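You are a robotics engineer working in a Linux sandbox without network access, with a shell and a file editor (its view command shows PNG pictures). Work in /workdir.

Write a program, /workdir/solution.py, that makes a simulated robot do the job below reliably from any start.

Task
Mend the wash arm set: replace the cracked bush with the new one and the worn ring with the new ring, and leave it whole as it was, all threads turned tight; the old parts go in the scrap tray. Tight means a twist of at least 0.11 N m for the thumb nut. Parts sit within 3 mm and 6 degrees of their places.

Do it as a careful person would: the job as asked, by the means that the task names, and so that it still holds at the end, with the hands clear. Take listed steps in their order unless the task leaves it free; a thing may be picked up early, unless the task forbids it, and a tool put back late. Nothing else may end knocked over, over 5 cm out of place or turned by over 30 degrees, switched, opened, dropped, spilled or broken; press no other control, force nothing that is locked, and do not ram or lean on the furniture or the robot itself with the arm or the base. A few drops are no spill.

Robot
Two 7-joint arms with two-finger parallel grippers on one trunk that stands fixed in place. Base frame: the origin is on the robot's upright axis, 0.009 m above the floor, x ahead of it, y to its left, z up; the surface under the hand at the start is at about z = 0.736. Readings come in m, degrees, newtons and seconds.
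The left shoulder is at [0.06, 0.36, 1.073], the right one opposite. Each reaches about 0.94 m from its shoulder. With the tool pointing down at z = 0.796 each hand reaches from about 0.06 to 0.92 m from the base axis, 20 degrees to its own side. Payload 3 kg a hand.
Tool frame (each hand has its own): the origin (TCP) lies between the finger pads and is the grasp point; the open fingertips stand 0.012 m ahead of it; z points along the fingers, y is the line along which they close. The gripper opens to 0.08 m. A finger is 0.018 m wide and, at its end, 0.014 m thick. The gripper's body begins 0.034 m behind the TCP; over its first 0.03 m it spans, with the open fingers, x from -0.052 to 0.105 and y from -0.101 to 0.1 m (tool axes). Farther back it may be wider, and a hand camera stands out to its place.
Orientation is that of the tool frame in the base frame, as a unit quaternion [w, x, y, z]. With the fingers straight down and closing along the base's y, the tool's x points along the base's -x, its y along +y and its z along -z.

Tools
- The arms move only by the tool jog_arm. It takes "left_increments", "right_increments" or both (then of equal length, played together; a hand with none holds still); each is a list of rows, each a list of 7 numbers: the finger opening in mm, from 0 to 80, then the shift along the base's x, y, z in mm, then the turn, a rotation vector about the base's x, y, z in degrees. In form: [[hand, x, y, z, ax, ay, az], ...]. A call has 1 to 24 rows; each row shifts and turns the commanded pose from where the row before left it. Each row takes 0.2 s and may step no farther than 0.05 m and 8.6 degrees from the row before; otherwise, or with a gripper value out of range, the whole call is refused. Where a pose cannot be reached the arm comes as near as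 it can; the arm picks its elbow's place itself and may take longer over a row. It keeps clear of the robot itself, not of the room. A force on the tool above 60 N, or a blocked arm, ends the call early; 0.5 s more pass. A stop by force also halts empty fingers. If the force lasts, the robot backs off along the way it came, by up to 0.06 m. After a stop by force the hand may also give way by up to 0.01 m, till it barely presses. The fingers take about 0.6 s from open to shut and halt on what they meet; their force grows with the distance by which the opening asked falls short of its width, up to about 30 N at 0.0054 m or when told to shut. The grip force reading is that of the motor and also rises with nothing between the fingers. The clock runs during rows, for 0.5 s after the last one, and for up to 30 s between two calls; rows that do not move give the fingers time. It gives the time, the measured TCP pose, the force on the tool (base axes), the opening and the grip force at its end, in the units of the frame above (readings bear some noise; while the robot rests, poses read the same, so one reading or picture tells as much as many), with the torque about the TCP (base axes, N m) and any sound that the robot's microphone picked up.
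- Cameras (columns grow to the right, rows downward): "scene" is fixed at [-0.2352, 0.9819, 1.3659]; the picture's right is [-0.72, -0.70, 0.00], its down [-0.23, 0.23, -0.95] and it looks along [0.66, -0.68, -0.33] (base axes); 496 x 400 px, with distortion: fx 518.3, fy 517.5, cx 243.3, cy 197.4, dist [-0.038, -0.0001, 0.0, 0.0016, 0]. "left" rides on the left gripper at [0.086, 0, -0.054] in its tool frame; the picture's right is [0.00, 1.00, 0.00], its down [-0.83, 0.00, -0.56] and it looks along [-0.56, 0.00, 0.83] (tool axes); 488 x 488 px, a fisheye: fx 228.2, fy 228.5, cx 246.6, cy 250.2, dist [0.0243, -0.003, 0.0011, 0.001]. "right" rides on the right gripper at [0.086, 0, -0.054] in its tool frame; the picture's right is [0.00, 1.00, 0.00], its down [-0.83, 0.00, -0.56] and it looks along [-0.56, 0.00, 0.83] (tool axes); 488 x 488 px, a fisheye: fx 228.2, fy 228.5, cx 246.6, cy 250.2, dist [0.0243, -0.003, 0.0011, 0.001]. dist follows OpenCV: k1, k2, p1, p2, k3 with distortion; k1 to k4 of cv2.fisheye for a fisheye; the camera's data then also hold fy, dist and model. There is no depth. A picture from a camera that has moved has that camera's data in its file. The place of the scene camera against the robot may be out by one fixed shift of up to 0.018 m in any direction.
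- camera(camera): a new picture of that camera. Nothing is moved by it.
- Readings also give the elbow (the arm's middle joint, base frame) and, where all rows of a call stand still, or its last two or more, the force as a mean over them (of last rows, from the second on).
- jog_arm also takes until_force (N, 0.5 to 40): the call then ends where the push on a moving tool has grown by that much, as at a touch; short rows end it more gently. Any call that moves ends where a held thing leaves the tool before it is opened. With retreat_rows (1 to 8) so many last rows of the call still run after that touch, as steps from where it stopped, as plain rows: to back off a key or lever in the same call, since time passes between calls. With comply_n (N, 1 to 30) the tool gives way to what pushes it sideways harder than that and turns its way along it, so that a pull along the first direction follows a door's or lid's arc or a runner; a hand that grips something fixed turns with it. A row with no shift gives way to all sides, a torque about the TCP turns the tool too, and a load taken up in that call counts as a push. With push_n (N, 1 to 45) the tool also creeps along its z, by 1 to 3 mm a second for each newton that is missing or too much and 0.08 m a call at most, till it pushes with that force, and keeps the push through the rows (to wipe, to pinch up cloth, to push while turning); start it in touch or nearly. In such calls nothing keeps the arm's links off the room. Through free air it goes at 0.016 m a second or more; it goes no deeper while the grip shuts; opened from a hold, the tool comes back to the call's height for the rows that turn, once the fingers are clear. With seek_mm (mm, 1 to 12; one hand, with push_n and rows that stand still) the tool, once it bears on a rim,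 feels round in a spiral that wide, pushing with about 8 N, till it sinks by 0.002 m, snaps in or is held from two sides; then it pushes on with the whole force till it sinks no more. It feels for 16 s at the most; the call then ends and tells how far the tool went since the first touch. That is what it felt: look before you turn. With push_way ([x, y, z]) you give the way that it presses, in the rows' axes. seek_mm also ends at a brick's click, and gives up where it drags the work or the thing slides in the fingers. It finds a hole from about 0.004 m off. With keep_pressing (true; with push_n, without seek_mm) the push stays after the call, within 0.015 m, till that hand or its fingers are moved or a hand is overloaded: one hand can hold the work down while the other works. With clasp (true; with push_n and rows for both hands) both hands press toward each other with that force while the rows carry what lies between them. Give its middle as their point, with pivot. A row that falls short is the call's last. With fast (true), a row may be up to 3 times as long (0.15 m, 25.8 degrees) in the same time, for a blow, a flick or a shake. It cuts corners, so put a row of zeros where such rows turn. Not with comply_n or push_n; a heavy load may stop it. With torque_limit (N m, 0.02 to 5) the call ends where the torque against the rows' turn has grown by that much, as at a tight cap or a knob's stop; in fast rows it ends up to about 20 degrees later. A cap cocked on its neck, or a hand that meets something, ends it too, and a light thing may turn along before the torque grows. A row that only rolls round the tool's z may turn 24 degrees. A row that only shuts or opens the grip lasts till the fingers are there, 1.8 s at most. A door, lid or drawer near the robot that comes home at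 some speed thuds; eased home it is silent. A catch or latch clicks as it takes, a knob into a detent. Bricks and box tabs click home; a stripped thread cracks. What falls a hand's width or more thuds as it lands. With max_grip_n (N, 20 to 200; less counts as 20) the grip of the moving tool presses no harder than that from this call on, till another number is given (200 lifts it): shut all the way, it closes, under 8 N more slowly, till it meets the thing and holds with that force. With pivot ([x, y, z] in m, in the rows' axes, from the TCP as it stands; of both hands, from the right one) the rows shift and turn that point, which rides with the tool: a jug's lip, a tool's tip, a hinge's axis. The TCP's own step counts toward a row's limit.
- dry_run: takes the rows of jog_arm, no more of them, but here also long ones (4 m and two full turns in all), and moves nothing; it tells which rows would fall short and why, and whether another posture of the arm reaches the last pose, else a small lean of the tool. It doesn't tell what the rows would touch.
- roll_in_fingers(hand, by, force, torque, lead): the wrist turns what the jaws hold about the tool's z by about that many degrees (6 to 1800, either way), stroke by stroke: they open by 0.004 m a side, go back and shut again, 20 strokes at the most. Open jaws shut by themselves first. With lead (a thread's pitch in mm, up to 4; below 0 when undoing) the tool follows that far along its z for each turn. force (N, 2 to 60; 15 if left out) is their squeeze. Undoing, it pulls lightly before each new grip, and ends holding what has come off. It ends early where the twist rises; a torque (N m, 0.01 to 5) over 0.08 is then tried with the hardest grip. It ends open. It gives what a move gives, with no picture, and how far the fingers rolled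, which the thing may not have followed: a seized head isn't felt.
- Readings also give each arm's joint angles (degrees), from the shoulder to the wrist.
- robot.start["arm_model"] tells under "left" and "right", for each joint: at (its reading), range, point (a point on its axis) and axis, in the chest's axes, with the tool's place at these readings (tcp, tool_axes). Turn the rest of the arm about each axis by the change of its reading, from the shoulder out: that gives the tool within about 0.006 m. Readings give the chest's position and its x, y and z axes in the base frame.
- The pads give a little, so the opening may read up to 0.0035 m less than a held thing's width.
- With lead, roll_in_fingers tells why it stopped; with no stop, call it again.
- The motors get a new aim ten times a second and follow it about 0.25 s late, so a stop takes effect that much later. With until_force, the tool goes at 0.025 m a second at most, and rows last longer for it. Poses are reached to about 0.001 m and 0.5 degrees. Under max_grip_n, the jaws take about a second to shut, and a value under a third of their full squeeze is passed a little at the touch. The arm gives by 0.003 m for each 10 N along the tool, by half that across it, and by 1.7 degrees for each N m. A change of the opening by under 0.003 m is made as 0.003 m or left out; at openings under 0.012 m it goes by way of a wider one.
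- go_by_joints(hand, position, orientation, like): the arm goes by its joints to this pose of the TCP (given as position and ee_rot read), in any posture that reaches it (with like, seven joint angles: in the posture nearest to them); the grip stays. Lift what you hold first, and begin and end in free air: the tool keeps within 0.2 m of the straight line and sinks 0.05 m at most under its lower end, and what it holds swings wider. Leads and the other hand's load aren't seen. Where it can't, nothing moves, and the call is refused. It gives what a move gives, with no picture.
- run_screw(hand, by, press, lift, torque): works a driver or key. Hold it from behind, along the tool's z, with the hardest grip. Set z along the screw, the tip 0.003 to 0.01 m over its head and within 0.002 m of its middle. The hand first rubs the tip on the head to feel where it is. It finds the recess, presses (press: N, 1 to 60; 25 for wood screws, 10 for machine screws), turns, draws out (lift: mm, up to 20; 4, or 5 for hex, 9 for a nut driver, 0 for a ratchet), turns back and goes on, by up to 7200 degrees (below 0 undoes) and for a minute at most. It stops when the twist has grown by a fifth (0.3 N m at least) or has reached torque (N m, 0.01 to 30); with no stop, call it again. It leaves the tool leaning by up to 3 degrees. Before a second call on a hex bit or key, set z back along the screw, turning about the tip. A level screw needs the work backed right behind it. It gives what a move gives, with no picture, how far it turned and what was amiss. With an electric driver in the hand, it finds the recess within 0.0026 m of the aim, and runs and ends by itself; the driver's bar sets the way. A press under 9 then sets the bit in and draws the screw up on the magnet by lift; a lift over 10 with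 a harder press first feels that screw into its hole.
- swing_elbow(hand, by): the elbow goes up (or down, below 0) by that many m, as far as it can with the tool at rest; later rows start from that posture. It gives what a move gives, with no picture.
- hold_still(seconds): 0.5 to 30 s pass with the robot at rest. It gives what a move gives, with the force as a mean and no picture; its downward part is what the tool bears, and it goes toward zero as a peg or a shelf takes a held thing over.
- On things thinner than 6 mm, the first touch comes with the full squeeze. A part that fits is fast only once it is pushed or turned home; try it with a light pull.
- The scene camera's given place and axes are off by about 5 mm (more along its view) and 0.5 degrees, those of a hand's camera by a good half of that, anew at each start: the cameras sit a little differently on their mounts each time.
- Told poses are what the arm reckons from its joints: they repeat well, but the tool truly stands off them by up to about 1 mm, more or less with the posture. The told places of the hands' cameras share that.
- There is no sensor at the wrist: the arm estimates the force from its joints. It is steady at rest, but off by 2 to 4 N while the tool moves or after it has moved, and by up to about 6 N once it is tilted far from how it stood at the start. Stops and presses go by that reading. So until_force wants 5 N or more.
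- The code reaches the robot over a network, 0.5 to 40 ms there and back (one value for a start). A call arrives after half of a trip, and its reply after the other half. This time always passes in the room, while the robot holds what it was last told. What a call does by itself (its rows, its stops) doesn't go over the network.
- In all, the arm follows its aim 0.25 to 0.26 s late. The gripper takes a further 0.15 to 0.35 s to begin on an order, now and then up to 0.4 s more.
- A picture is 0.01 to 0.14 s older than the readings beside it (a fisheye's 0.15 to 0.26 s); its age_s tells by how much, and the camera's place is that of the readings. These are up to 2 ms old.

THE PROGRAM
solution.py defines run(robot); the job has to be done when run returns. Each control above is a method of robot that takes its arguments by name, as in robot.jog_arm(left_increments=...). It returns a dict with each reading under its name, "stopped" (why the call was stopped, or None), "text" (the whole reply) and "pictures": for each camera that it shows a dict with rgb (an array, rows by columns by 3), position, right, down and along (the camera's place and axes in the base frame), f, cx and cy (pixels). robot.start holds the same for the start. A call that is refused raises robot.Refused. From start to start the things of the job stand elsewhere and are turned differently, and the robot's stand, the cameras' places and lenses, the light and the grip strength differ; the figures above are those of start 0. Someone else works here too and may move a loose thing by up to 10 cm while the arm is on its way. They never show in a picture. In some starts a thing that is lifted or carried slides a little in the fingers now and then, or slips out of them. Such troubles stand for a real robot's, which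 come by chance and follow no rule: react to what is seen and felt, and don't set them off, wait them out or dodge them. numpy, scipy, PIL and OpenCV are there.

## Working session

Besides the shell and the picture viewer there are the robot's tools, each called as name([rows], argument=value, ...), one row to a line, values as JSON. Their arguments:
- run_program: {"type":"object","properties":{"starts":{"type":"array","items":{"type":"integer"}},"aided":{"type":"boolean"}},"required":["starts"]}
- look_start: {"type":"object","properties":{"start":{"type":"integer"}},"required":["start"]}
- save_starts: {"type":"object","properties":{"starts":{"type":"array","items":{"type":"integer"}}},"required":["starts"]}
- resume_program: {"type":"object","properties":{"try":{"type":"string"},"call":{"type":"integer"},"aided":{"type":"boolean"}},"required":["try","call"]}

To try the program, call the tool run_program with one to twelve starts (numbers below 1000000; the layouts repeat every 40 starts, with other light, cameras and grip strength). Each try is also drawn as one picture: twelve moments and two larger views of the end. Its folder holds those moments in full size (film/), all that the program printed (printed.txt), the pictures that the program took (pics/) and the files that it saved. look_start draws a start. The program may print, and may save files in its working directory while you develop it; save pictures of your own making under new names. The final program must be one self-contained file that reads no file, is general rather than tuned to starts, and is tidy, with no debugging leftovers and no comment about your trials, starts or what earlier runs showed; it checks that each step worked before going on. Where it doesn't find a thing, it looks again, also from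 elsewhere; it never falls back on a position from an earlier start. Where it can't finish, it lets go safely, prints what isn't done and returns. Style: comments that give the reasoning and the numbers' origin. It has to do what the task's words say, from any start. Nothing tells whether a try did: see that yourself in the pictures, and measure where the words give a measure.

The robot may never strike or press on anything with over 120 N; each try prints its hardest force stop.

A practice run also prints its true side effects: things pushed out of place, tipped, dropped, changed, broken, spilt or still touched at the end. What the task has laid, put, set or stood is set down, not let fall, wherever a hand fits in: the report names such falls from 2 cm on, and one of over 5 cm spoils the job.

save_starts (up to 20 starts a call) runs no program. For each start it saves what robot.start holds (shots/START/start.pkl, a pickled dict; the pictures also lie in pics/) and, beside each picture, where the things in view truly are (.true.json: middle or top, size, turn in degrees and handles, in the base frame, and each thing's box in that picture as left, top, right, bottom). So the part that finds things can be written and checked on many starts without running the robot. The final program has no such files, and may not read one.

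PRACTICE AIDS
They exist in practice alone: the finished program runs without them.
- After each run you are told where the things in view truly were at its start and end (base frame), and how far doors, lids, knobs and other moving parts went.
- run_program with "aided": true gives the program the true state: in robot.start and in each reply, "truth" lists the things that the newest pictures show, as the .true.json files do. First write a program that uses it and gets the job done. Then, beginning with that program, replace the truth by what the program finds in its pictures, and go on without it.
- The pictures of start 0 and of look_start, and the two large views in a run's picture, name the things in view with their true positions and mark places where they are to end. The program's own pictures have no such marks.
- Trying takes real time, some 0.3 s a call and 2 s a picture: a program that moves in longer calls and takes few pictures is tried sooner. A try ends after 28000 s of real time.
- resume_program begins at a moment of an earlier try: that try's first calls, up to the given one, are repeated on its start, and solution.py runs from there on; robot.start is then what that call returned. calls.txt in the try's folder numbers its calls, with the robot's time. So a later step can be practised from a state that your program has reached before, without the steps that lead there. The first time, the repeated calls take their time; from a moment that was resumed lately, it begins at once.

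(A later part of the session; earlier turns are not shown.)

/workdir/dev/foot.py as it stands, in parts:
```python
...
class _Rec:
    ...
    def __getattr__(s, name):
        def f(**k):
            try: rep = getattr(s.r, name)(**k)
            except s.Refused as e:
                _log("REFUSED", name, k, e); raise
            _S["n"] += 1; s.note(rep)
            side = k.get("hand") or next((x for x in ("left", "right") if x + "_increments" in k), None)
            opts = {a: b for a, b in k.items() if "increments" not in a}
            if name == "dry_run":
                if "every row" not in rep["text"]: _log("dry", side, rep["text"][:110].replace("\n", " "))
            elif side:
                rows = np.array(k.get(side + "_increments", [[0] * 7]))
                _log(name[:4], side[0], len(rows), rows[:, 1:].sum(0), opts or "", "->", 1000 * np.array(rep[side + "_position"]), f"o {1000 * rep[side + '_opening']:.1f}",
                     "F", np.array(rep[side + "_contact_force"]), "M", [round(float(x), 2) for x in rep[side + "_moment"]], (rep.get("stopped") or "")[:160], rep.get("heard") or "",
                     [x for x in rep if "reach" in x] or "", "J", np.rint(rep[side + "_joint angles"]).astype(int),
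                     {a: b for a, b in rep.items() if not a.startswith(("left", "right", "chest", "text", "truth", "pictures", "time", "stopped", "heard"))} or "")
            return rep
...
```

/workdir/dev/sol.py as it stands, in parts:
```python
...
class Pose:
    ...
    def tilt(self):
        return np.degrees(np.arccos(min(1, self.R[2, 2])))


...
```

```bash
cd /workdir && sed -i 's/"time", "stopped", "heard"/"time", "stopped", "heard", "head"/' dev/foot.py && sed -i "s/s\/ tilt 0.0/s\/ .'head pan, tilt': [^]]*].\/\/; s\/ tilt 0.0/" dev/lg.sh; cat > dev/lg.sh <<'E'
# lg.sh run from to [grep -v pattern] [width]; J=X shows joints
awk -v a=$2 -v b=$3 '{n=substr($2,2)+0; if(n>=a&&n<=b)print}' /workdir/runs/$1/log.txt | grep -Ev "${4:-view [0-9]|straddle}" | sed -E 's/ +/ /g; s/^ ?[0-9.]+ //; s/ [0-9.]+s$//; s/stopped in row ([0-9]+) \((left|right) hand\): the/STOP\1/; s/; the commanded pose now lies.* got//; s/ tilt 0.0\/0//; s/.until_force./uf/; s/, approached as far as the arm can//; s/.head pan, tilt.: [^]]*\]//; s/ \{\}//; s/ M \[[^]]*\]//; s/-0\. /0 /g; s/0\. /0 /g; s/jog_ //' | sed -E "s/ ${J:-J} \[[^]]*\]//" | cut -c1-${5:-230}
E
sh dev/lg.sh 015_start12 55 100 "view [0-9]|straddle|see (scrap|new|worn|stand|thumb)|> (lift|lay|carry|desc)" 200
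```

```text
#56 l 7 [ 46.6 -258.8 0 0 0 0.5] -> [788.3 39.8 909.4] o 56.1 F [-0.4 -2. -0.9] 
#57 see steel rinse arm v17 g5 s 0.51 vis 0.91 [787.8 39.3 841.6] err [-0.2 0.3 -1.4] yaw -0.1
#58 l 2 [ 0 0.1 -43. 0 0 -0.4] -> [787.5 39.2 865.9] o 56.1 F [-1.8 -0.2 -2.1] 
#59 l 1 [ 0 0 -9.9 0 0 0 ] {uf: 7} -> [787.6 39.2 857.2] o 56.1 F [-2.5 0.5 -0.9] 
#60 l 1 [0 0 0 0 0 0.] -> [787.6 39.2 856.8] o 36.0 F [-1.8 0.7 -1.1] 
#61 l 2 [ 0 0 26. 0 0 0.] {uf: 12} -> [787.8 38.8 882.8] o 36.0 F [-0.4 -0.5 -3.5] 
#62 l 1 [ 0 0 27. 0 0 0.] -> [787.8 39. 909.4] o 36.0 F [-0.4 -0.7 -3. ] 
#64 l 7 [-249.1 -38.2 0 0 0 -0.2] -> [538.4 0.6 909. ] o 36.0 F [-1.8 -2.2 -3.6] 
#65 see steel rinse arm v18 g10 s 0.45 vis 0.68 [538.4 1. 894.9] err [-0.6 -0.2 -0.1] yaw -0.1 tilt 1.0/0
#65 > set_down left 12
#66 l 5 [ 0 0 -140.7 0 0 0 ] -> [538.8 0.1 769.5] o 34.9 F [-1.5 -2.1 -1.3] 
#67 l 2 [ 0 0.1 -24.6 0 0 0 ] {uf: 7} -> [538.8 0.5 769.4] o 34.9 F [ 0 -2.7 -1.6] STOP1 force on the tool changed by as much as was asked 
#68 l 2 [ 0 0.1 -25. 0 0 0 ] {uf: 7} -> [539.1 0.6 769.4] o 34.9 F [-0.3 -2.2 0.4] STOP1 force on the tool changed by as much as was asked 
#68 PRINT Trying again: the steel rinse arm did not come to stand at the height expected.
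#68 > recover steel rinse arm
#69 l 5 [ 0 0 140.3 0 0 0 ] -> [538.8 0.7 909.9] o 34.9 F [-2.5 -0.2 -2.9] 
#71 l 1 [0 -0.3 0 0 0 0 ] -> [538.7 0.5 909.7] o 34.9 F [-2.6 -0.3 -2.8] 
#72 see steel rinse arm v19 g10 NONE [(0.31, 0.68), (0.31, 0.72), (0.35, 0.69), (0.37, 0.72), (0.39, 0.77), (0.39, 0.77), (0.37, 0.65), (0.38, 0.69), (0.27, 0.75), (0.28, 0.79)]
#72 > set_down left 12
#73 l 5 [ 0 0 -141.2 0 0 0 ] -> [538.8 0.3 769.2] o 34.9 F [-1.7 0.3 -0.7] 
#74 l 2 [ 0 0 -24.8 0 0 0 ] {uf: 7} -> [539.8 0.2 769. ] o 34.9 F [-1.3 -0.4 -0.9] STOP1 force on the tool changed by as much as was asked 
#75 l 2 [ 0 0 -25.2 0 0 0 ] {uf: 7} -> [539.6 0 769. ] o 34.9 F [-2.2 0.2 -0.6] STOP1 force on the tool changed by as much as was asked 
#75 PRINT Trying again: the steel rinse arm did not come to stand at the height expected.
#75 > recover steel rinse arm
#76 l 5 [ 0 0 140.7 0 0 0 ] -> [539.2 0.5 909.1] o 34.9 F [ 0 -3.4 -4.7] 
#78 l 1 [-0.1 0 0.1 0 0 0 ] -> [538.4 -0.2 909.5] o 34.9 F [-0.4 -3.2 -3.8] 
#79 see steel rinse arm v20 g10 NONE [(0.3, 0.69), (0.32, 0.72), (0.36, 0.69), (0.36, 0.71), (0.39, 0.75), (0.38, 0.77), (0.35, 0.66), (0.37, 0.7), (0.29, 0.75), (0.33, 0.8)]
#79 > set_down left 12
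#80 l 5 [ 0 0 -140.7 0 0 0 ] -> [538.6 0.3 769.5] o 34.9 F [-1.9 -1.3 -2.6] 
#81 l 2 [ 0 0 -25.1 0 0 0 ] {uf: 7} -> [539. 0.2 769.1] o 34.9 F [-1.2 -1.4 -0.5] STOP1 force on the tool changed by as much as was asked 
#82 l 2 [ 0 0 -25.1 0 0 0 ] {uf: 7} -> [539.2 0 769.1] o 34.9 F [-0.8 -0.6 -1.8] STOP1 force on the tool changed by as much as was asked 
#82 PRINT Trying again: the steel rinse arm did not come to stand at the height expected.
#82 > recover steel rinse arm
#83 l 5 [ 0 0 140.6 0 0 0 ] -> [538.8 0.5 909.5] o 34.9 F [-1.1 -2.7 -2.4] 
#85 l 1 [ 0 0.1 0 0 0 0 ] -> [538.6 0.1 909.5] o 34.9 F [-1.6 -2.4 -2.6] 
#86 see steel rinse arm v21 g10 NONE [(0.29, 0.68), (0.32, 0.71), (0.34, 0.68), (0.39, 0.71), (0.38, 0.74), (0.36, 0.77), (0.37, 0.65), (0.39, 0.7), (0.32, 0.76), (0.31, 0.81)]
#86 > set_down left 12
#87 l 5 [ 0 0 -141.1 0 0 0 ] -> [538.7 0.4 823. ] o 0.0 F [-1.2 -1.1 -2.5] STOP4 held thing left the tool; the commanded pose is now the measured one thud 
#87 PRINT Trying again: the steel rinse arm slipped out of the fingers.
#87 > recover steel rinse arm
#88 l 1 [0 0 0 0 0 0.] -> [538.9 0.7 822.7] o 47.7 F [-0.9 -0.9 -3.4] 
#89 l 3 [ 0 0 86.7 0 0 0 ] -> [538.8 0.3 909.2] o 47.7 F [ 0.3 -0.6 -2.5] 
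#90 see steel rinse arm v22 g1 s 0.57 vis 0.99 [539.9 -0.7 737.9] err [-0.1 0.3 -1.1] yaw 0.1
#90 see steel rinse arm v22 g7 s 0.57 vis 0.99 [539.9 -0.7 737.9] err [-0.1 0.3 -1.1] yaw 0.1
#91 > pick_up steel rinse arm left 0
#93 l 1 [ 1.2 -1.2 0.1 0 0 1.4] -> [539.7 -0.8 909.6] o 55.6 F [ 0.1 -1.9 -1.3] 
#94 see steel rinse arm v23 g1 s 0.56 vis 0.99 [539.9 -0.5 737.4] err [-0.1 0.5 -1.6] yaw 0.1
#94 see steel rinse arm v23 g7 s 0.56 vis 0.99 [539.9 -0.5 737.4] err [-0.1 0.5 -1.6] yaw 0.1
#94 see steel rinse arm v23 g1 s 0.56 vis 0.99 [539.9 -0.6 737.7] err [-0.1 0.4 -1.3] yaw 0.1
#95 l 4 [ 0 0.2 -102. 0 0 0 ] -> [539.9 -1.1 807.5] o 55.6 F [-1.7 -0.6 -1.4] 
#96 see steel rinse arm v24 g1 s 0.51 vis 0.98 [539.8 -1.3 737.6] err [-0.2 -0.3 -1.4] yaw 0.2
#96 see steel rinse arm v24 g7 s 0.51 vis 0.98 [539.8 -1.3 737.6] err [-0.2 -0.3 -1.4] yaw 0.2
#96 see steel rinse arm v24 g1 s 0.51 vis 0.98 [539.8 -1.3 737.7] err [-0.2 -0.3 -1.3] yaw 0.2
#97 l 2 [ -0.1 -0.6 -31. 0 0 0.1] -> [539.7 -1.9 777.3] o 55.6 F [ 1.1 -2. -0.1] 
#98 l 2 [ 0 0.1 -24.1 0 0 0 ] {uf: 7} -> [539.9 -1.4 753. ] o 55.6 F [-2.6 -3.6 -1.2] 
#99 l 1 [0 0 0 0 0 0.] -> [540 -1.5 753.1] o 36.0 F [-1.8 -2.7 -0.6] 
#100 l 6 [ 0 0 157. 0 0 0.] -> [539.9 -0.7 909.9] o 36.0 F [ 0.2 -1.2 -2.5] 
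```

```bash
cd /workdir && grep -n PRINT runs/015_start6/log.txt | cut -c1-80; sh dev/lg.sh 015_start6 80 92 "view [0-9]|straddle|see (new|stand|thumb|steel)|> (lift|lay|carry|desc)" 200 | head -24;  sh dev/lg.sh 015_start6 150 215 "view [0-9]|straddle|see (scrap|worn|stand|thumb|steel|grey|crack)|> (lift|carry|desc)|jog_ . [12356] " 200
```

```text
212: 172.2 #90    PRINT Trying again: the worn ring is not where it was.
404: 299.6 #189   PRINT Trying again: the way to the new bush has changed.
459: 325.3 #212   PRINT Trying again: the way to the new bush has changed.
514: 350.2 #235   PRINT Trying again: the way to the new bush has changed.
603: 391.6 #274  PRINT Stopped: the new bush has not arrived after 8 attempts. N
#80 l 5 [ 0 0 -134.9 0 0 0 ] -> [ 634.7 -108.8 787.9] o 28.8 F [-0.7 0.9 -0.6] 
#81 l 2 [ -0.1 0.1 -22.1 0 0 0 ] {uf: 7} -> [ 634.2 -108.7 773.7] o 28.8 F [-0.6 0.9 -0.4] STOP2 force on the tool changed by as much as was asked 
#82 l 1 [0 0 0 0 0 0.] -> [ 634.2 -108.7 773.5] o 42.0 F [-0.6 0.7 -0.7] 
#83 l 4 [ 0 0 149.3 0 0 0 ] -> [ 634.1 -108. 922.4] o 42.0 F [-1.1 1. -2.2] 
#84 see worn ring v22 g1 s 0.89 vis 1.00 [ 634.4 -109.2 756.9] err [ 1.3 -1.1 0.9] tilt 0.6/0
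#84 > pick_up worn ring right 0
#85 l 17 [-234.1 638. 134.1 0 0 7.8] -> [ 400.6 528.9 1056.8] o 42.0 F [-1.7 -0.2 -1.5] 
#87 r 12 [ 234.3 420.8 -131.7 0 0 37.2] -> [ 634.8 -109.6 923.5] o 50.1 F [ 0.4 2. -0.4] 
#88 see worn ring v23 g1 s 0.88 vis 1.00 [ 632.8 -109.7 757. ] err [-0.2 -1.7 1. ] tilt 0.1/0
#88 see worn ring v23 g1 s 0.88 vis 1.00 [ 632.8 -109.7 757. ] err [-0.2 -1.7 1. ]
#89 r 4 [ -1.7 -0.5 -94.6 0 0 0 ] -> [ 633.3 -108.9 828.4] o 50.1 F [-1.5 -1.5 -0.9] 
#90 see worn ring v24 g1 NONE [(0.1, 1.0)]
#90 see worn ring v24 g17 s 0.89 vis 1.00 [ 601.5 -164. 757.7] err [ 0.5 -1. 1.7] tilt 0.3/0
#90 PRINT Trying again: the worn ring is not where it was.
#90 > recover worn ring
#91 r 1 [0 0 0 0 0 0.] -> [ 633.2 -108.9 828.3] o 50.1 F [-1.4 -1.4 -1. ] 
#92 r 3 [ 0 0 94.5 0 0 0 ] -> [ 632.6 -109.3 922.9] o 50.1 F [ 0.2 -0.6 -2.1] 
#150 l 24 [-241.6 571.5 116.5 -9.4 46.1 144.4] -> [ 428.9 443.2 1038.8] o 54.3 F [-1.2 0.7 -0.6] 
#153 r 13 [ 273.3 402.1 -134. 0 0 7.1] -> [ 673.2 -128.9 923.9] o 61.8 F [-0.3 -0.8 -1. ] 
#155 r 4 [ -0.3 0.1 -94.6 0.1 0 0.1] -> [ 672.3 -129.4 829.1] o 61.8 F [ 2. 1.8 -1. ] 
#163 > set_down right 8
#167 r 4 [ 0 0 146. 0 0 0.] -> [ 578.6 -298.2 923.3] o 49.8 F [-0.3 1. -1.5] 
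#168 > mount new bush
#168 > pick_up new bush left 47
#169 r 8 [-179. -232.2 133.9 0 0 -37.1] -> [ 399.1 -530.3 1056.1] o 49.8 F [-1.2 -0.1 1.5] 
#171 l 8 [ 150.6 -264.1 -134. -0.1 0 -7.9] -> [549.4 264.3 922.3] o 62.4 F [-2.1 1.5 -1.3] 
#172 see new ring v40 g1 s 0.88 vis 1.00 [645.1 213.9 756.8] err [ 2.1 0 0.8] tilt 0.8/0
#172 see new bush v40 g3 s 0.86 vis 1.00 [550.5 266.7 755.6] err [ 0.8 0 0.4] tilt 12.3/13
#173 l 4 [ 0.2 1. -95.8 -0.1 0 0 ] -> [549.8 266.1 826.5] o 62.4 F [-0.7 0.6 -0.7] 
#174 see new bush v41 g3 s 0.81 vis 1.00 [550 267.2 756. ] err [0.2 0.5 0.8] tilt 12.7/13
#178 > lay_down left left 47
#181 see new bush v42 g10 s 0.68 vis 1.00 [676.2 154.2 906.7] err [0.8 0.3 0.5] tilt 12.8/13
#181 see new ring v42 g1 s 0.86 vis 1.00 [644.6 214.1 757.1] err [1.6 0.1 1.1] tilt 0.2/0
#181 > set_down left 12
#185 l 4 [ 0 0 145.8 0 0 0 ] -> [675.3 155.2 922.9] o 53.7 F [-0.7 1. -1.1] 
#186 see new bush v43 g1 s 0.82 vis 1.00 [676.8 153.9 757.3] err [ 0.7 -1. 1.3] tilt 1.0/0
#186 > pick_up new bush left 47
#188 l 8 [ 2.1 -2.9 0 35.2 31.2 -10.6] -> [678.2 151.7 924.7] o 61.8 F [-0.8 0.6 -1.6] 
#189 see new ring v44 g1 s 0.86 vis 1.00 [644.4 213.1 756.8] err [ 1.4 -1. 0.8] tilt 0.6/0
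#189 see new bush v44 g1 s 0.82 vis 1.00 [676.6 152.9 757.4] err [ 0.6 -2.1 1.4] tilt 0.2/0
#189 see new bush v44 g1 s 0.82 vis 1.00 [676.6 152.8 757. ] err [ 0.6 -2.2 1. ]
#189 PRINT Trying again: the way to the new bush has changed.
#189 > recover new bush
#192 see new bush v45 g1 s 0.85 vis 1.00 [676.6 152.8 757.3] err [ 0.6 -2.1 1.3] tilt 0.3/0
#192 > pick_up new bush left 47
#194 l 8 [ -1.4 0.9 -0.4 -35.1 -31. 10.7] -> [675.3 152.8 922.6] o 61.8 F [-1.2 0.2 -1.3] 
#195 see new ring v46 g1 s 0.86 vis 1.00 [644.6 213.8 757. ] err [ 1.5 -0.1 1. ] tilt 0.4/0
#195 see new bush v46 g1 s 0.83 vis 1.00 [676.8 154. 757.3] err [ 0.7 -0.9 1.3] tilt 1.1/0
#195 see new bush v46 g1 s 0.82 vis 1.00 [676.7 154. 757. ] err [ 0.7 -1. 1. ]
#196 l 4 [ 0.3 1.2 -94.4 0 0.1 0 ] -> [676.6 154.2 828.8] o 61.8 F [-1. 0.5 0.2] 
#197 see new bush v47 g1 s 0.87 vis 1.00 [676.3 154.6 757.5] err [ 0.3 -0.4 1.5] tilt 0.5/0
#197 see new bush v47 g1 s 0.85 vis 1.00 [676.4 154.5 757.1] err [ 0.4 -0.5 1.1]
#201 > lay_down left left 47
#204 see new bush v48 g10 s 0.72 vis 1.00 [676. 154.4 906.7] err [ 1. -0.5 0.7] tilt 0.3/0
#204 see new ring v48 g1 s 0.86 vis 1.00 [644.6 213.9 756.9] err [ 1.5 -0.1 0.9] tilt 0.3/0
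#204 > set_down left 12
#208 l 4 [ 0 0 149.8 0 0 0 ] -> [675.3 155.1 922.6] o 53.7 F [-1.8 1.3 -2.4] 
#209 see new bush v49 g1 s 0.82 vis 1.00 [676.5 154.2 757.2] err [ 0.4 -0.7 1.2] tilt 1.0/0
#209 > pick_up new bush left 47
#211 l 8 [ 2. -2.8 0.1 35.2 31.2 -10.6] -> [675.7 153.4 922.2] o 61.8 F [-0.7 -0.8 -3.4] 
#212 see new ring v50 g1 s 0.86 vis 1.00 [644.3 213.4 756.8] err [ 1.3 -0.7 0.8] tilt 0.5/0
#212 see new bush v50 g1 s 0.86 vis 1.00 [676.6 153.5 757.4] err [ 0.5 -1.5 1.4] tilt 0.2/0
#212 see new bush v50 g1 s 0.86 vis 1.00 [676.5 153.5 757. ] err [ 0.5 -1.5 1. ]
#212 PRINT Trying again: the way to the new bush has changed.
#212 > recover new bush
#215 see new bush v51 g1 s 0.86 vis 1.00 [676.7 153.4 757.4] err [ 0.7 -1.6 1.4] tilt 0.3/0
#215 > pick_up new bush left 47
```

```bash
cd /workdir && wc -l dev/sol.py && sed -n 1,420p dev/sol.py
```

```text
1597 dev/sol.py
"""Mend the wash arm set: swap its cracked bush and worn ring for the new ones.

The set is a stack on the spindle of a loose stand. From the foot up: bush, grey
wash arm, ring, steel rinse arm, thumb nut. The hand nearer to the stand strips the
stack and builds it up again. The other hand fetches and carries what the first
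cannot reach; a part changes hands, or grips, by being laid down on the green board.

Everything is found in the hand cameras, by fitting the edges of a model to the
picture. Nothing is trusted to stay put: each part is looked at right before it is
gripped, and its place in the fingers is measured before it is set down.

Lengths are in mm, angles in degrees and forces in N. The sizes of the things were
measured in calibrated pictures; those of the hand come from the robot's data.
"""
import time
from dataclasses import dataclass, field, replace
from functools import cached_property, lru_cache
from itertools import islice
from typing import Callable, NamedTuple

import cv2
import numpy as np
from scipy.spatial.transform import Rotation

CARRY = 166        # TCP over the board in transit: a held part passes 10 over the nut
CLOSE_LOOK = 55    # height over the grip from which a lying part is measured
LEAN = 47          # tool lean at which the palm passes the spindle to reach the bush
MARGIN = 3         # least gap to anything that is not to be touched
TOUCH = 7          # a touch: over the force estimate's error of 2 to 4 N
SETTLE = 0.45      # s: a picture is up to 0.26 s old, and the arm sways a little longer
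PITCH = 1.25       # the stud's M8 thread
TIGHT = 0.25       # N m: the 0.11 asked for, and a margin for the wrist's estimate
STROKE = 264       # one turn of the wrist on the nut, of the 328 that its joint has
WRIST = 212        # from the TCP back to where the wrist's axes meet
STRETCH = 797      # from the shoulder to there; the arm is at its end at 805
MOVED = 130        # how far round its last place a thing is sought: it may have been moved by 100
ATTEMPTS = 8       # grips that one part may take on its way, changes of hand included

UP = np.array([0.0, 0.0, 1.0])


class Mishap(Exception):
    """A step went wrong in a way that a fresh look and another attempt can mend."""


class Stuck(Exception):
    """The job cannot go on."""


class Buried(Stuck):
    """A part lies where no hand can grip it."""


# ---------------------------------------------------------------------------------
# Geometry
# ---------------------------------------------------------------------------------

def turn(x=0.0, y=0.0, z=0.0):
    """The matrix of a rotation vector."""
    return cv2.Rodrigues(np.radians([float(x), y, z]))[0]


def turn_vector(matrix):
    return Rotation.from_matrix(matrix).as_rotvec(degrees=True)


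def wrap(angle, period=360):
    return (angle + period / 2) % period - period / 2


def apart(a, b):
    """Horizontal distance."""
    return np.linalg.norm(np.asarray(a)[..., :2] - np.asarray(b)[..., :2], axis=-1)


def grid(*axes):
    return np.stack(np.meshgrid(*axes, indexing="ij"), -1).reshape(-1, len(axes)).astype(float)


class Pose:
    """A frame: its origin p and its axes R."""

    def __init__(self, p=(0, 0, 0), R=np.eye(3)):
        self.p, self.R = np.array(p, float), R

    def world(self, points):
        return np.asarray(points, float) @ self.R.T + self.p

    def local(self, points):
        return (np.asarray(points, float) - self.p) @ self.R

    def __matmul__(self, other):
        return Pose(self.world(other.p), self.R @ other.R)

    def inverse(self):
        return Pose(-self.p @ self.R, self.R.T)

    def nudged(self, by):
        """Shifted by by[:3] and turned by by[3:], both in its own axes."""
        return self @ Pose(by[:3], turn(*by[3:]))

    def toward(self, other, share):
        return Pose(self.p + share * (other.p - self.p), turn(*share * turn_vector(other.R @ self.R.T)) @ self.R)

    def differs(self, other, lever):
        """By how much the frames differ at the origin, or by their turn at the end of a lever."""
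        turned = np.radians(np.linalg.norm(turn_vector(other.R @ self.R.T)))
        return max(np.linalg.norm(other.p - self.p), lever * turned)

    @property
    def yaw(self):
        return np.degrees(np.arctan2(-self.R[0, 1], self.R[1, 1]))

    @property
    def tilt(self):
        return np.degrees(np.arccos(min(1, self.R[2, 2])))


def upright(p, yaw):
    return Pose(p, turn(z=yaw))


class Solid(NamedTuple):
    """A box, or the upright cylinder that fills it."""
    low: tuple
    high: tuple
    round: bool = False

    def gap(self, points):
        """How far points stay from it as they come down from above."""
        low, high = np.array(self.low), np.array(self.high)
        off, half = abs(points[:, :2] - (low + high)[:2] / 2), (high - low)[:2] / 2
        beside = np.hypot(*off.T) - half[0] if self.round else (off - half).max(1)
        return np.maximum(beside, points[:, 2] - high[2]).min()

    def hides(self, eye, points):
        """Which of the points lie behind it."""
        rays = points - eye + 1e-9
        a, b = (self.low - eye) / rays, (self.high - eye) / rays
        enter, leave = np.minimum(a, b).max(-1), np.maximum(a, b).min(-1)
        return (enter < leave) & (0 < leave) & (leave < 0.99)

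    def points(self):
        """Points throughout it, closer together than the spindle is thick."""
        if self.round:
            return np.vstack([circle(self.high[0], z, 16)[:, :3] for z in (self.low[2], self.high[2])])
        return grid(*(np.linspace(a, b, int((b - a) / 14) + 2) for a, b in zip(self.low, self.high)))


def block(half_x, half_y, z0, z1):
    return Solid((-half_x, -half_y, z0), (half_x, half_y, z1))


def post(radius, z0, z1):
    return Solid((-radius, -radius, z0), (radius, radius, z1), True)


# ---------------------------------------------------------------------------------
# Models. An outline is an array of edge points, each followed by the edge's
# direction, as seen from an eye. A thing's origin is the middle of its foot, and
# its x runs along its long side.
# ---------------------------------------------------------------------------------

def line(a, b, step=3.0):
    a, b = np.array(a, float), np.array(b, float)
    length = np.linalg.norm(b - a)
    count = max(2, int(length / step))
    along = (np.arange(count)[:, None] + 0.5) / count
    return np.hstack([a + along * (b - a), np.tile((b - a) / length, (count, 1))])


def circle(radius, z, count=48, x=0):
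    angle = np.arange(count) * 2 * np.pi / count
    out = np.column_stack([np.cos(angle), np.sin(angle), np.zeros(count)])
    return np.hstack([radius * out + (x, 0, z), np.cross(UP, out)])


def both_ends(edges):
    """The edges, and the same again half a turn round."""
    edges = np.vstack(edges)
    return np.vstack([edges, edges * (-1, -1, 1, -1, -1, 1)])


def rectangle(x, y, z, step=4, corner=0):
    return both_ends([line((x, corner - y, z), (x, y - corner, z), step), line((x - corner, y, z), (corner - x, y, z), step)])


def grazing(eye, radius, side):
    """Where a ray from the eye grazes a circle round the origin, in the plane."""
    angle = np.arctan2(eye[1], eye[0]) + side * np.arccos(min(1, radius / np.hypot(*eye)))
    return radius * np.array([np.cos(angle), np.sin(angle)])


def drum(eye, radius, z0, z1, bore):
    """An upright cylinder with a bore: its top, its flanks and the near side of its foot."""
    edges = [circle(radius, z1), circle(bore, z1, 24)]
    if np.hypot(*eye[:2]) > 1.5 * radius:
        foot = circle(radius, z0)
        edges.append(foot[foot[:, :2] @ eye[:2] > radius ** 2])
        for side in (1, -1):
            flank = grazing(eye[:2], radius, side)
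            edges.append(line((*flank, z0), (*flank, z1), 2))
    return np.vstack(edges)


def rod(eye, stations, z0, z1, rounding):
    """The flanks of a level bar with rounded corners on either side of a hub; stations are (x, half width)."""
    edges = []
    for side in (1, -1):
        ends = []
        for x, half in stations:
            z = z0 + rounding if side * eye[1] > half else z1 - rounding
            corner = np.array([side * (half - rounding), z])
            ends.append((x, *(corner + grazing(eye[1:] - corner, rounding, -side))))
        edges += [line(a, b, 4) for a, b in zip(ends, ends[1:])]
    return np.vstack(edges + [edge * (-1, 1, 1, -1, 1, 1) for edge in edges])


def wash_arm_outline(eye):
    marks = [line((149.2, -7, 16.7), (149.2, 7, 16.7), 1.2)]
    for x, y in ((50, 0), (80, 3), (110, 0), (135, 3)):     # the nozzles' slots
        marks += [line((x + side, y - 3, 21), (x + side, y + 3, 21), 2) for side in (1, -1)]
    blades = rod(eye, [(26, 16.8), (60, 18.3), (145, 10.9)], 0, 18.1, 2.2)
    return np.vstack([both_ends(marks), blades, drum(eye, 25, 0, 28, 9)])


def rinse_arm_outline(eye):
    marks = [line((139.5, -5, 16), (139.5, 5, 16), 1)]
    marks += [circle(4.9, 16.5, 12, x) for x in (45, 78, 111)]  # the brass nozzles
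    tubes, caps = rod(eye, [(20, 6.5), (128, 6.5)], 3.5, 16.5, 6.5), rod(eye, [(131, 7.5), (139, 7.5)], 2.5, 17.5, 3)
    return np.vstack([both_ends(marks), tubes, caps, drum(eye, 18, 0, 22, 9)])


def tray_outline(eye):
    """Its rim and the near side of its foot, without the round corners."""
    rim, foot = (rectangle(64, 48.8, z, corner=8) for z in (28.3, 3.5))
    return np.vstack([rim, foot[np.cross(eye - foot[:, :3], foot[:, 3:])[:, 2] > 0]])


def board_outline(eye):
    return rectangle(*BOARD, 0, 12)


def finger_outline(opening):
    """The black pads and white fingers as the hand's own camera sees them, in tool axes."""
    ends = np.array([[(9, 9.2, -4), (9, 9.2, 8)], [(9, 14.1, -4), (9, 14.1, 8)],
                     [(9, 1, 9), (9, 8, 9)], [(-9, 1, -5.5), (-9, 7, -5.5)],
                     [(7, 9.2, -4.8), (-7, 9.2, -4.8)], [(9, 15.3, -6), (9, 24.9, -20)]])
    ends[..., 1] += opening / 2
    return np.vstack([line(*(pair * (1, side, 1)), 1.2) for pair in ends for side in (1, -1)])


def hand_solids(opening):
    """In tool axes: palm, wrist, the box opposite the camera, and the splayed fingers."""
    solids = [block(20, 102, -100, -33), block(45, 45, -200, -100),
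              Solid((-53, -18, -100), (-20, 18, -44))]
    for side in (1, -1):
        for inner, outer, z0, z1 in ((0, 14.5, -5, 12), (3, 21, -14, -5), (9, 28, -33, -14)):
            y0, y1 = sorted(side * (opening / 2 + y) for y in (inner, outer))
            solids.append(Solid((-10, y0, z0), (10, y1, z1)))
    return solids


@lru_cache
def hand_points(opening):
    camera = Solid((20, -24, -100), (112, 24, -46))
    return np.vstack([solid.points() for solid in hand_solids(opening) + [camera]])


@dataclass(eq=False)
class Thing:
    name: str
    outline: Callable
    solids: list
    patch: np.ndarray     # level points on its upper side that show its colour
    colour: tuple         # logs of red to green, blue to green and green to the board's
    long: bool = True     # whether its yaw matters
    pose: Pose = field(default=None, kw_only=True)
    doubt: float = field(default=10, kw_only=True)      # how far off that pose may be

    def facing(self, pose, yaw):
        """Of the poses that look like the given one, the nearest to yaw."""
        return pose @ Pose(R=turn(z=yaw + self.long * wrap(pose.yaw - yaw, 180) - pose.yaw))


@dataclass(eq=False)
class Part(Thing):
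    width: float = 0      # between the jaws
    seat: float = 0       # its foot over the board when it sits on the spindle
    grip: float = 16      # TCP over its foot: the fingertips, 12 lower, stay off the board
    back: float = 0       # TCP from its bore, towards the camera
    lean: float = 0       # of the tool, at the spindle
    dropped: bool = False

    @property
    def height(self):
        return max(solid.high[2] for solid in self.solids)

    @cached_property
    def points(self):
        return np.vstack([solid.points() for solid in self.solids])


def round_part(name, colour, radius, height, bore=9, neck=0, **handling):
    return Part(name, lambda eye: drum(eye, radius, neck, height, bore), [post(radius, 0, height)],
                circle((radius + bore) / 2, height, 16)[:, :3], colour, False, 2 * radius, **handling)


def make_bush(name, colour):
    return round_part(name, colour, 21, 16, seat=40, grip=16.5, lean=LEAN)


def make_ring(name, colour):
    # Any lower, and the palm would stand on the stud while the ring is in its seat.
    return round_part(name, colour, 15, 14, seat=84, grip=16.5)


def make_nut():
    return round_part("thumb nut", (0.02, 0, -0.85), 18, 18, bore=4, neck=5, seat=SHAFT)


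def make_wash_arm():
    # Its hub sits too deep for the fingers, so it is held by a blade, so far out
    # that the box on the hand's back passes the spindle by 8.
    patch = both_ends([line((30, y, 17), (140, y, 17), 12) for y in (-8, 8)])[:, :3]
    return Part("grey wash arm", wash_arm_outline, [post(25, 0, 28), block(150, 19, 2, 22)], patch,
                (-0.03, 0.03, -0.15), width=38, seat=56, grip=14.5, back=69)


def make_rinse_arm():
    # Steel mirrors whatever is round it; only the brass nozzles have a colour of their own.
    patch = both_ends([circle(2, 18, 4, x) for x in (45, 78, 111)])[:, :3]
    return Part("steel rinse arm", rinse_arm_outline, [post(18, 0, 22), block(140, 8, 0, 21)], patch,
                (0.18, -0.8, -0.35), width=36, seat=98, grip=15)


def make_stand():
    base = rectangle(*PLATE)
    return Thing("stand", lambda eye: base, [block(75, 60, 0, 13), post(14, 0, 40), post(8, 0, STUD)],
                 rectangle(66, 50, PLATE[2], 12)[:, :3], (0.02, -0.06, 0.1))


def make_whole_set():
    """The stand with all on it, known by its plate and its nut."""
    stand, nut = make_stand(), make_nut()

    def outline(eye):
        return np.vstack([stand.outline(eye), nut.outline(eye - nut.seat * UP) + (0, 0, nut.seat, 0, 0, 0)])

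    return replace(stand, outline=outline, solids=[post(21, 13, 98), block(150, 19, 58, 78), block(140, 8, 98, 119)])


def make_tray():
    walls = [Solid((-65, y, 0), (65, y + 4, 30)) for y in (-50, 46)]
    walls += [Solid((x, -50, 0), (x + 4, 50, 30)) for x in (-65, 61)]
    return Thing("scrap tray", tray_outline, walls, grid(range(-54, 55, 12), range(-40, 41, 10), [29]), (0.85, -0.2, -0.7))


BOARD = np.array([175, 440])    # half sizes of the green board; its x points away from the robot
BOARD_THICKNESS = 6
BOARD_COLOUR = (-0.39, -0.29)   # its logs of red and blue to green where grey things look grey
PLATE = (74.3, 58.8, 12.4)      # half sizes and height of the top of the stand's plate, inside its bevel
SHAFT, STUD = 121, 133          # heights at which the spindle's shaft and its thread end
TRAY_FLOOR = 4
# Other things stand behind the board and beside it, so the hand keeps out of there.
OFF_LIMITS = [Solid((178, -250, 0), (500, 250, 280)), Solid((-100, -800, 0), (300, -435, 150))]


# ---------------------------------------------------------------------------------
# Vision
# ---------------------------------------------------------------------------------

def sample(image, pixels):
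    pixels = np.asarray(pixels, np.float32)
    values = cv2.remap(image, pixels.reshape(len(pixels), -1, 2), None, cv2.INTER_LINEAR)
    return values.reshape(pixels.shape[:-1] + image.shape[2:])


def gradients(image):
    return cv2.Scharr(image, -1, 1, 0) / 32, cv2.Scharr(image, -1, 0, 1) / 32


def edge_directions(log_image, blur):
    """Each pixel's edge direction as cosine and sine of twice its angle.

    Contrast beyond 3 % a pixel counts no more, so that faint edges weigh as much as
    glaring ones, and grain next to nothing.
    """
    gx, gy = gradients(log_image)
    tensor = np.dstack([(gy * gy - gx * gx).sum(2), -2 * (gx * gy).sum(2), (gx * gx + gy * gy).sum(2)])
    tensor = cv2.GaussianBlur(tensor, (0, 0), blur)
    return tensor[..., :2] / (tensor[..., 2:] + 0.03 ** 2)


def doubled(directions):
    angle = 2 * np.arctan2(directions[..., 1], directions[..., 0])
    return np.stack([np.cos(angle), np.sin(angle)], -1)


def is_green(log_colours):
    red, green, blue = np.moveaxis(log_colours, -1, 0)
    return (green - red > 0.14) & (green - blue > 0.1) & (green > np.log(45))


class View:
    """A picture from a hand's camera. mount corrects the camera's told place, in tool axes."""

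    def __init__(self, picture, tool):
        self.lens, self.tool = picture, tool
        self.hand = []      # the hand's own solids, as far as they are to hide things
        axes = np.column_stack([picture["right"], picture["down"], picture["along"]])
        self.told = tool.inverse() @ Pose(1000 * np.asarray(picture["position"]), axes)
        self.set_mount(Pose())
        image = cv2.GaussianBlur(np.asarray(picture["rgb"], np.float32), (0, 0), 0.7)
        self.gradients = gradients(image)
        self.log = np.log(image + 5)
        # Exposure and colour cast change from picture to picture; the board is the reference.
        green = self.log[is_green(self.log)]
        self.grey = (np.median(green, 0) - np.insert(BOARD_COLOUR, 1, 0) if len(green) > 2000
                     else np.log([140.0] * 3))
```

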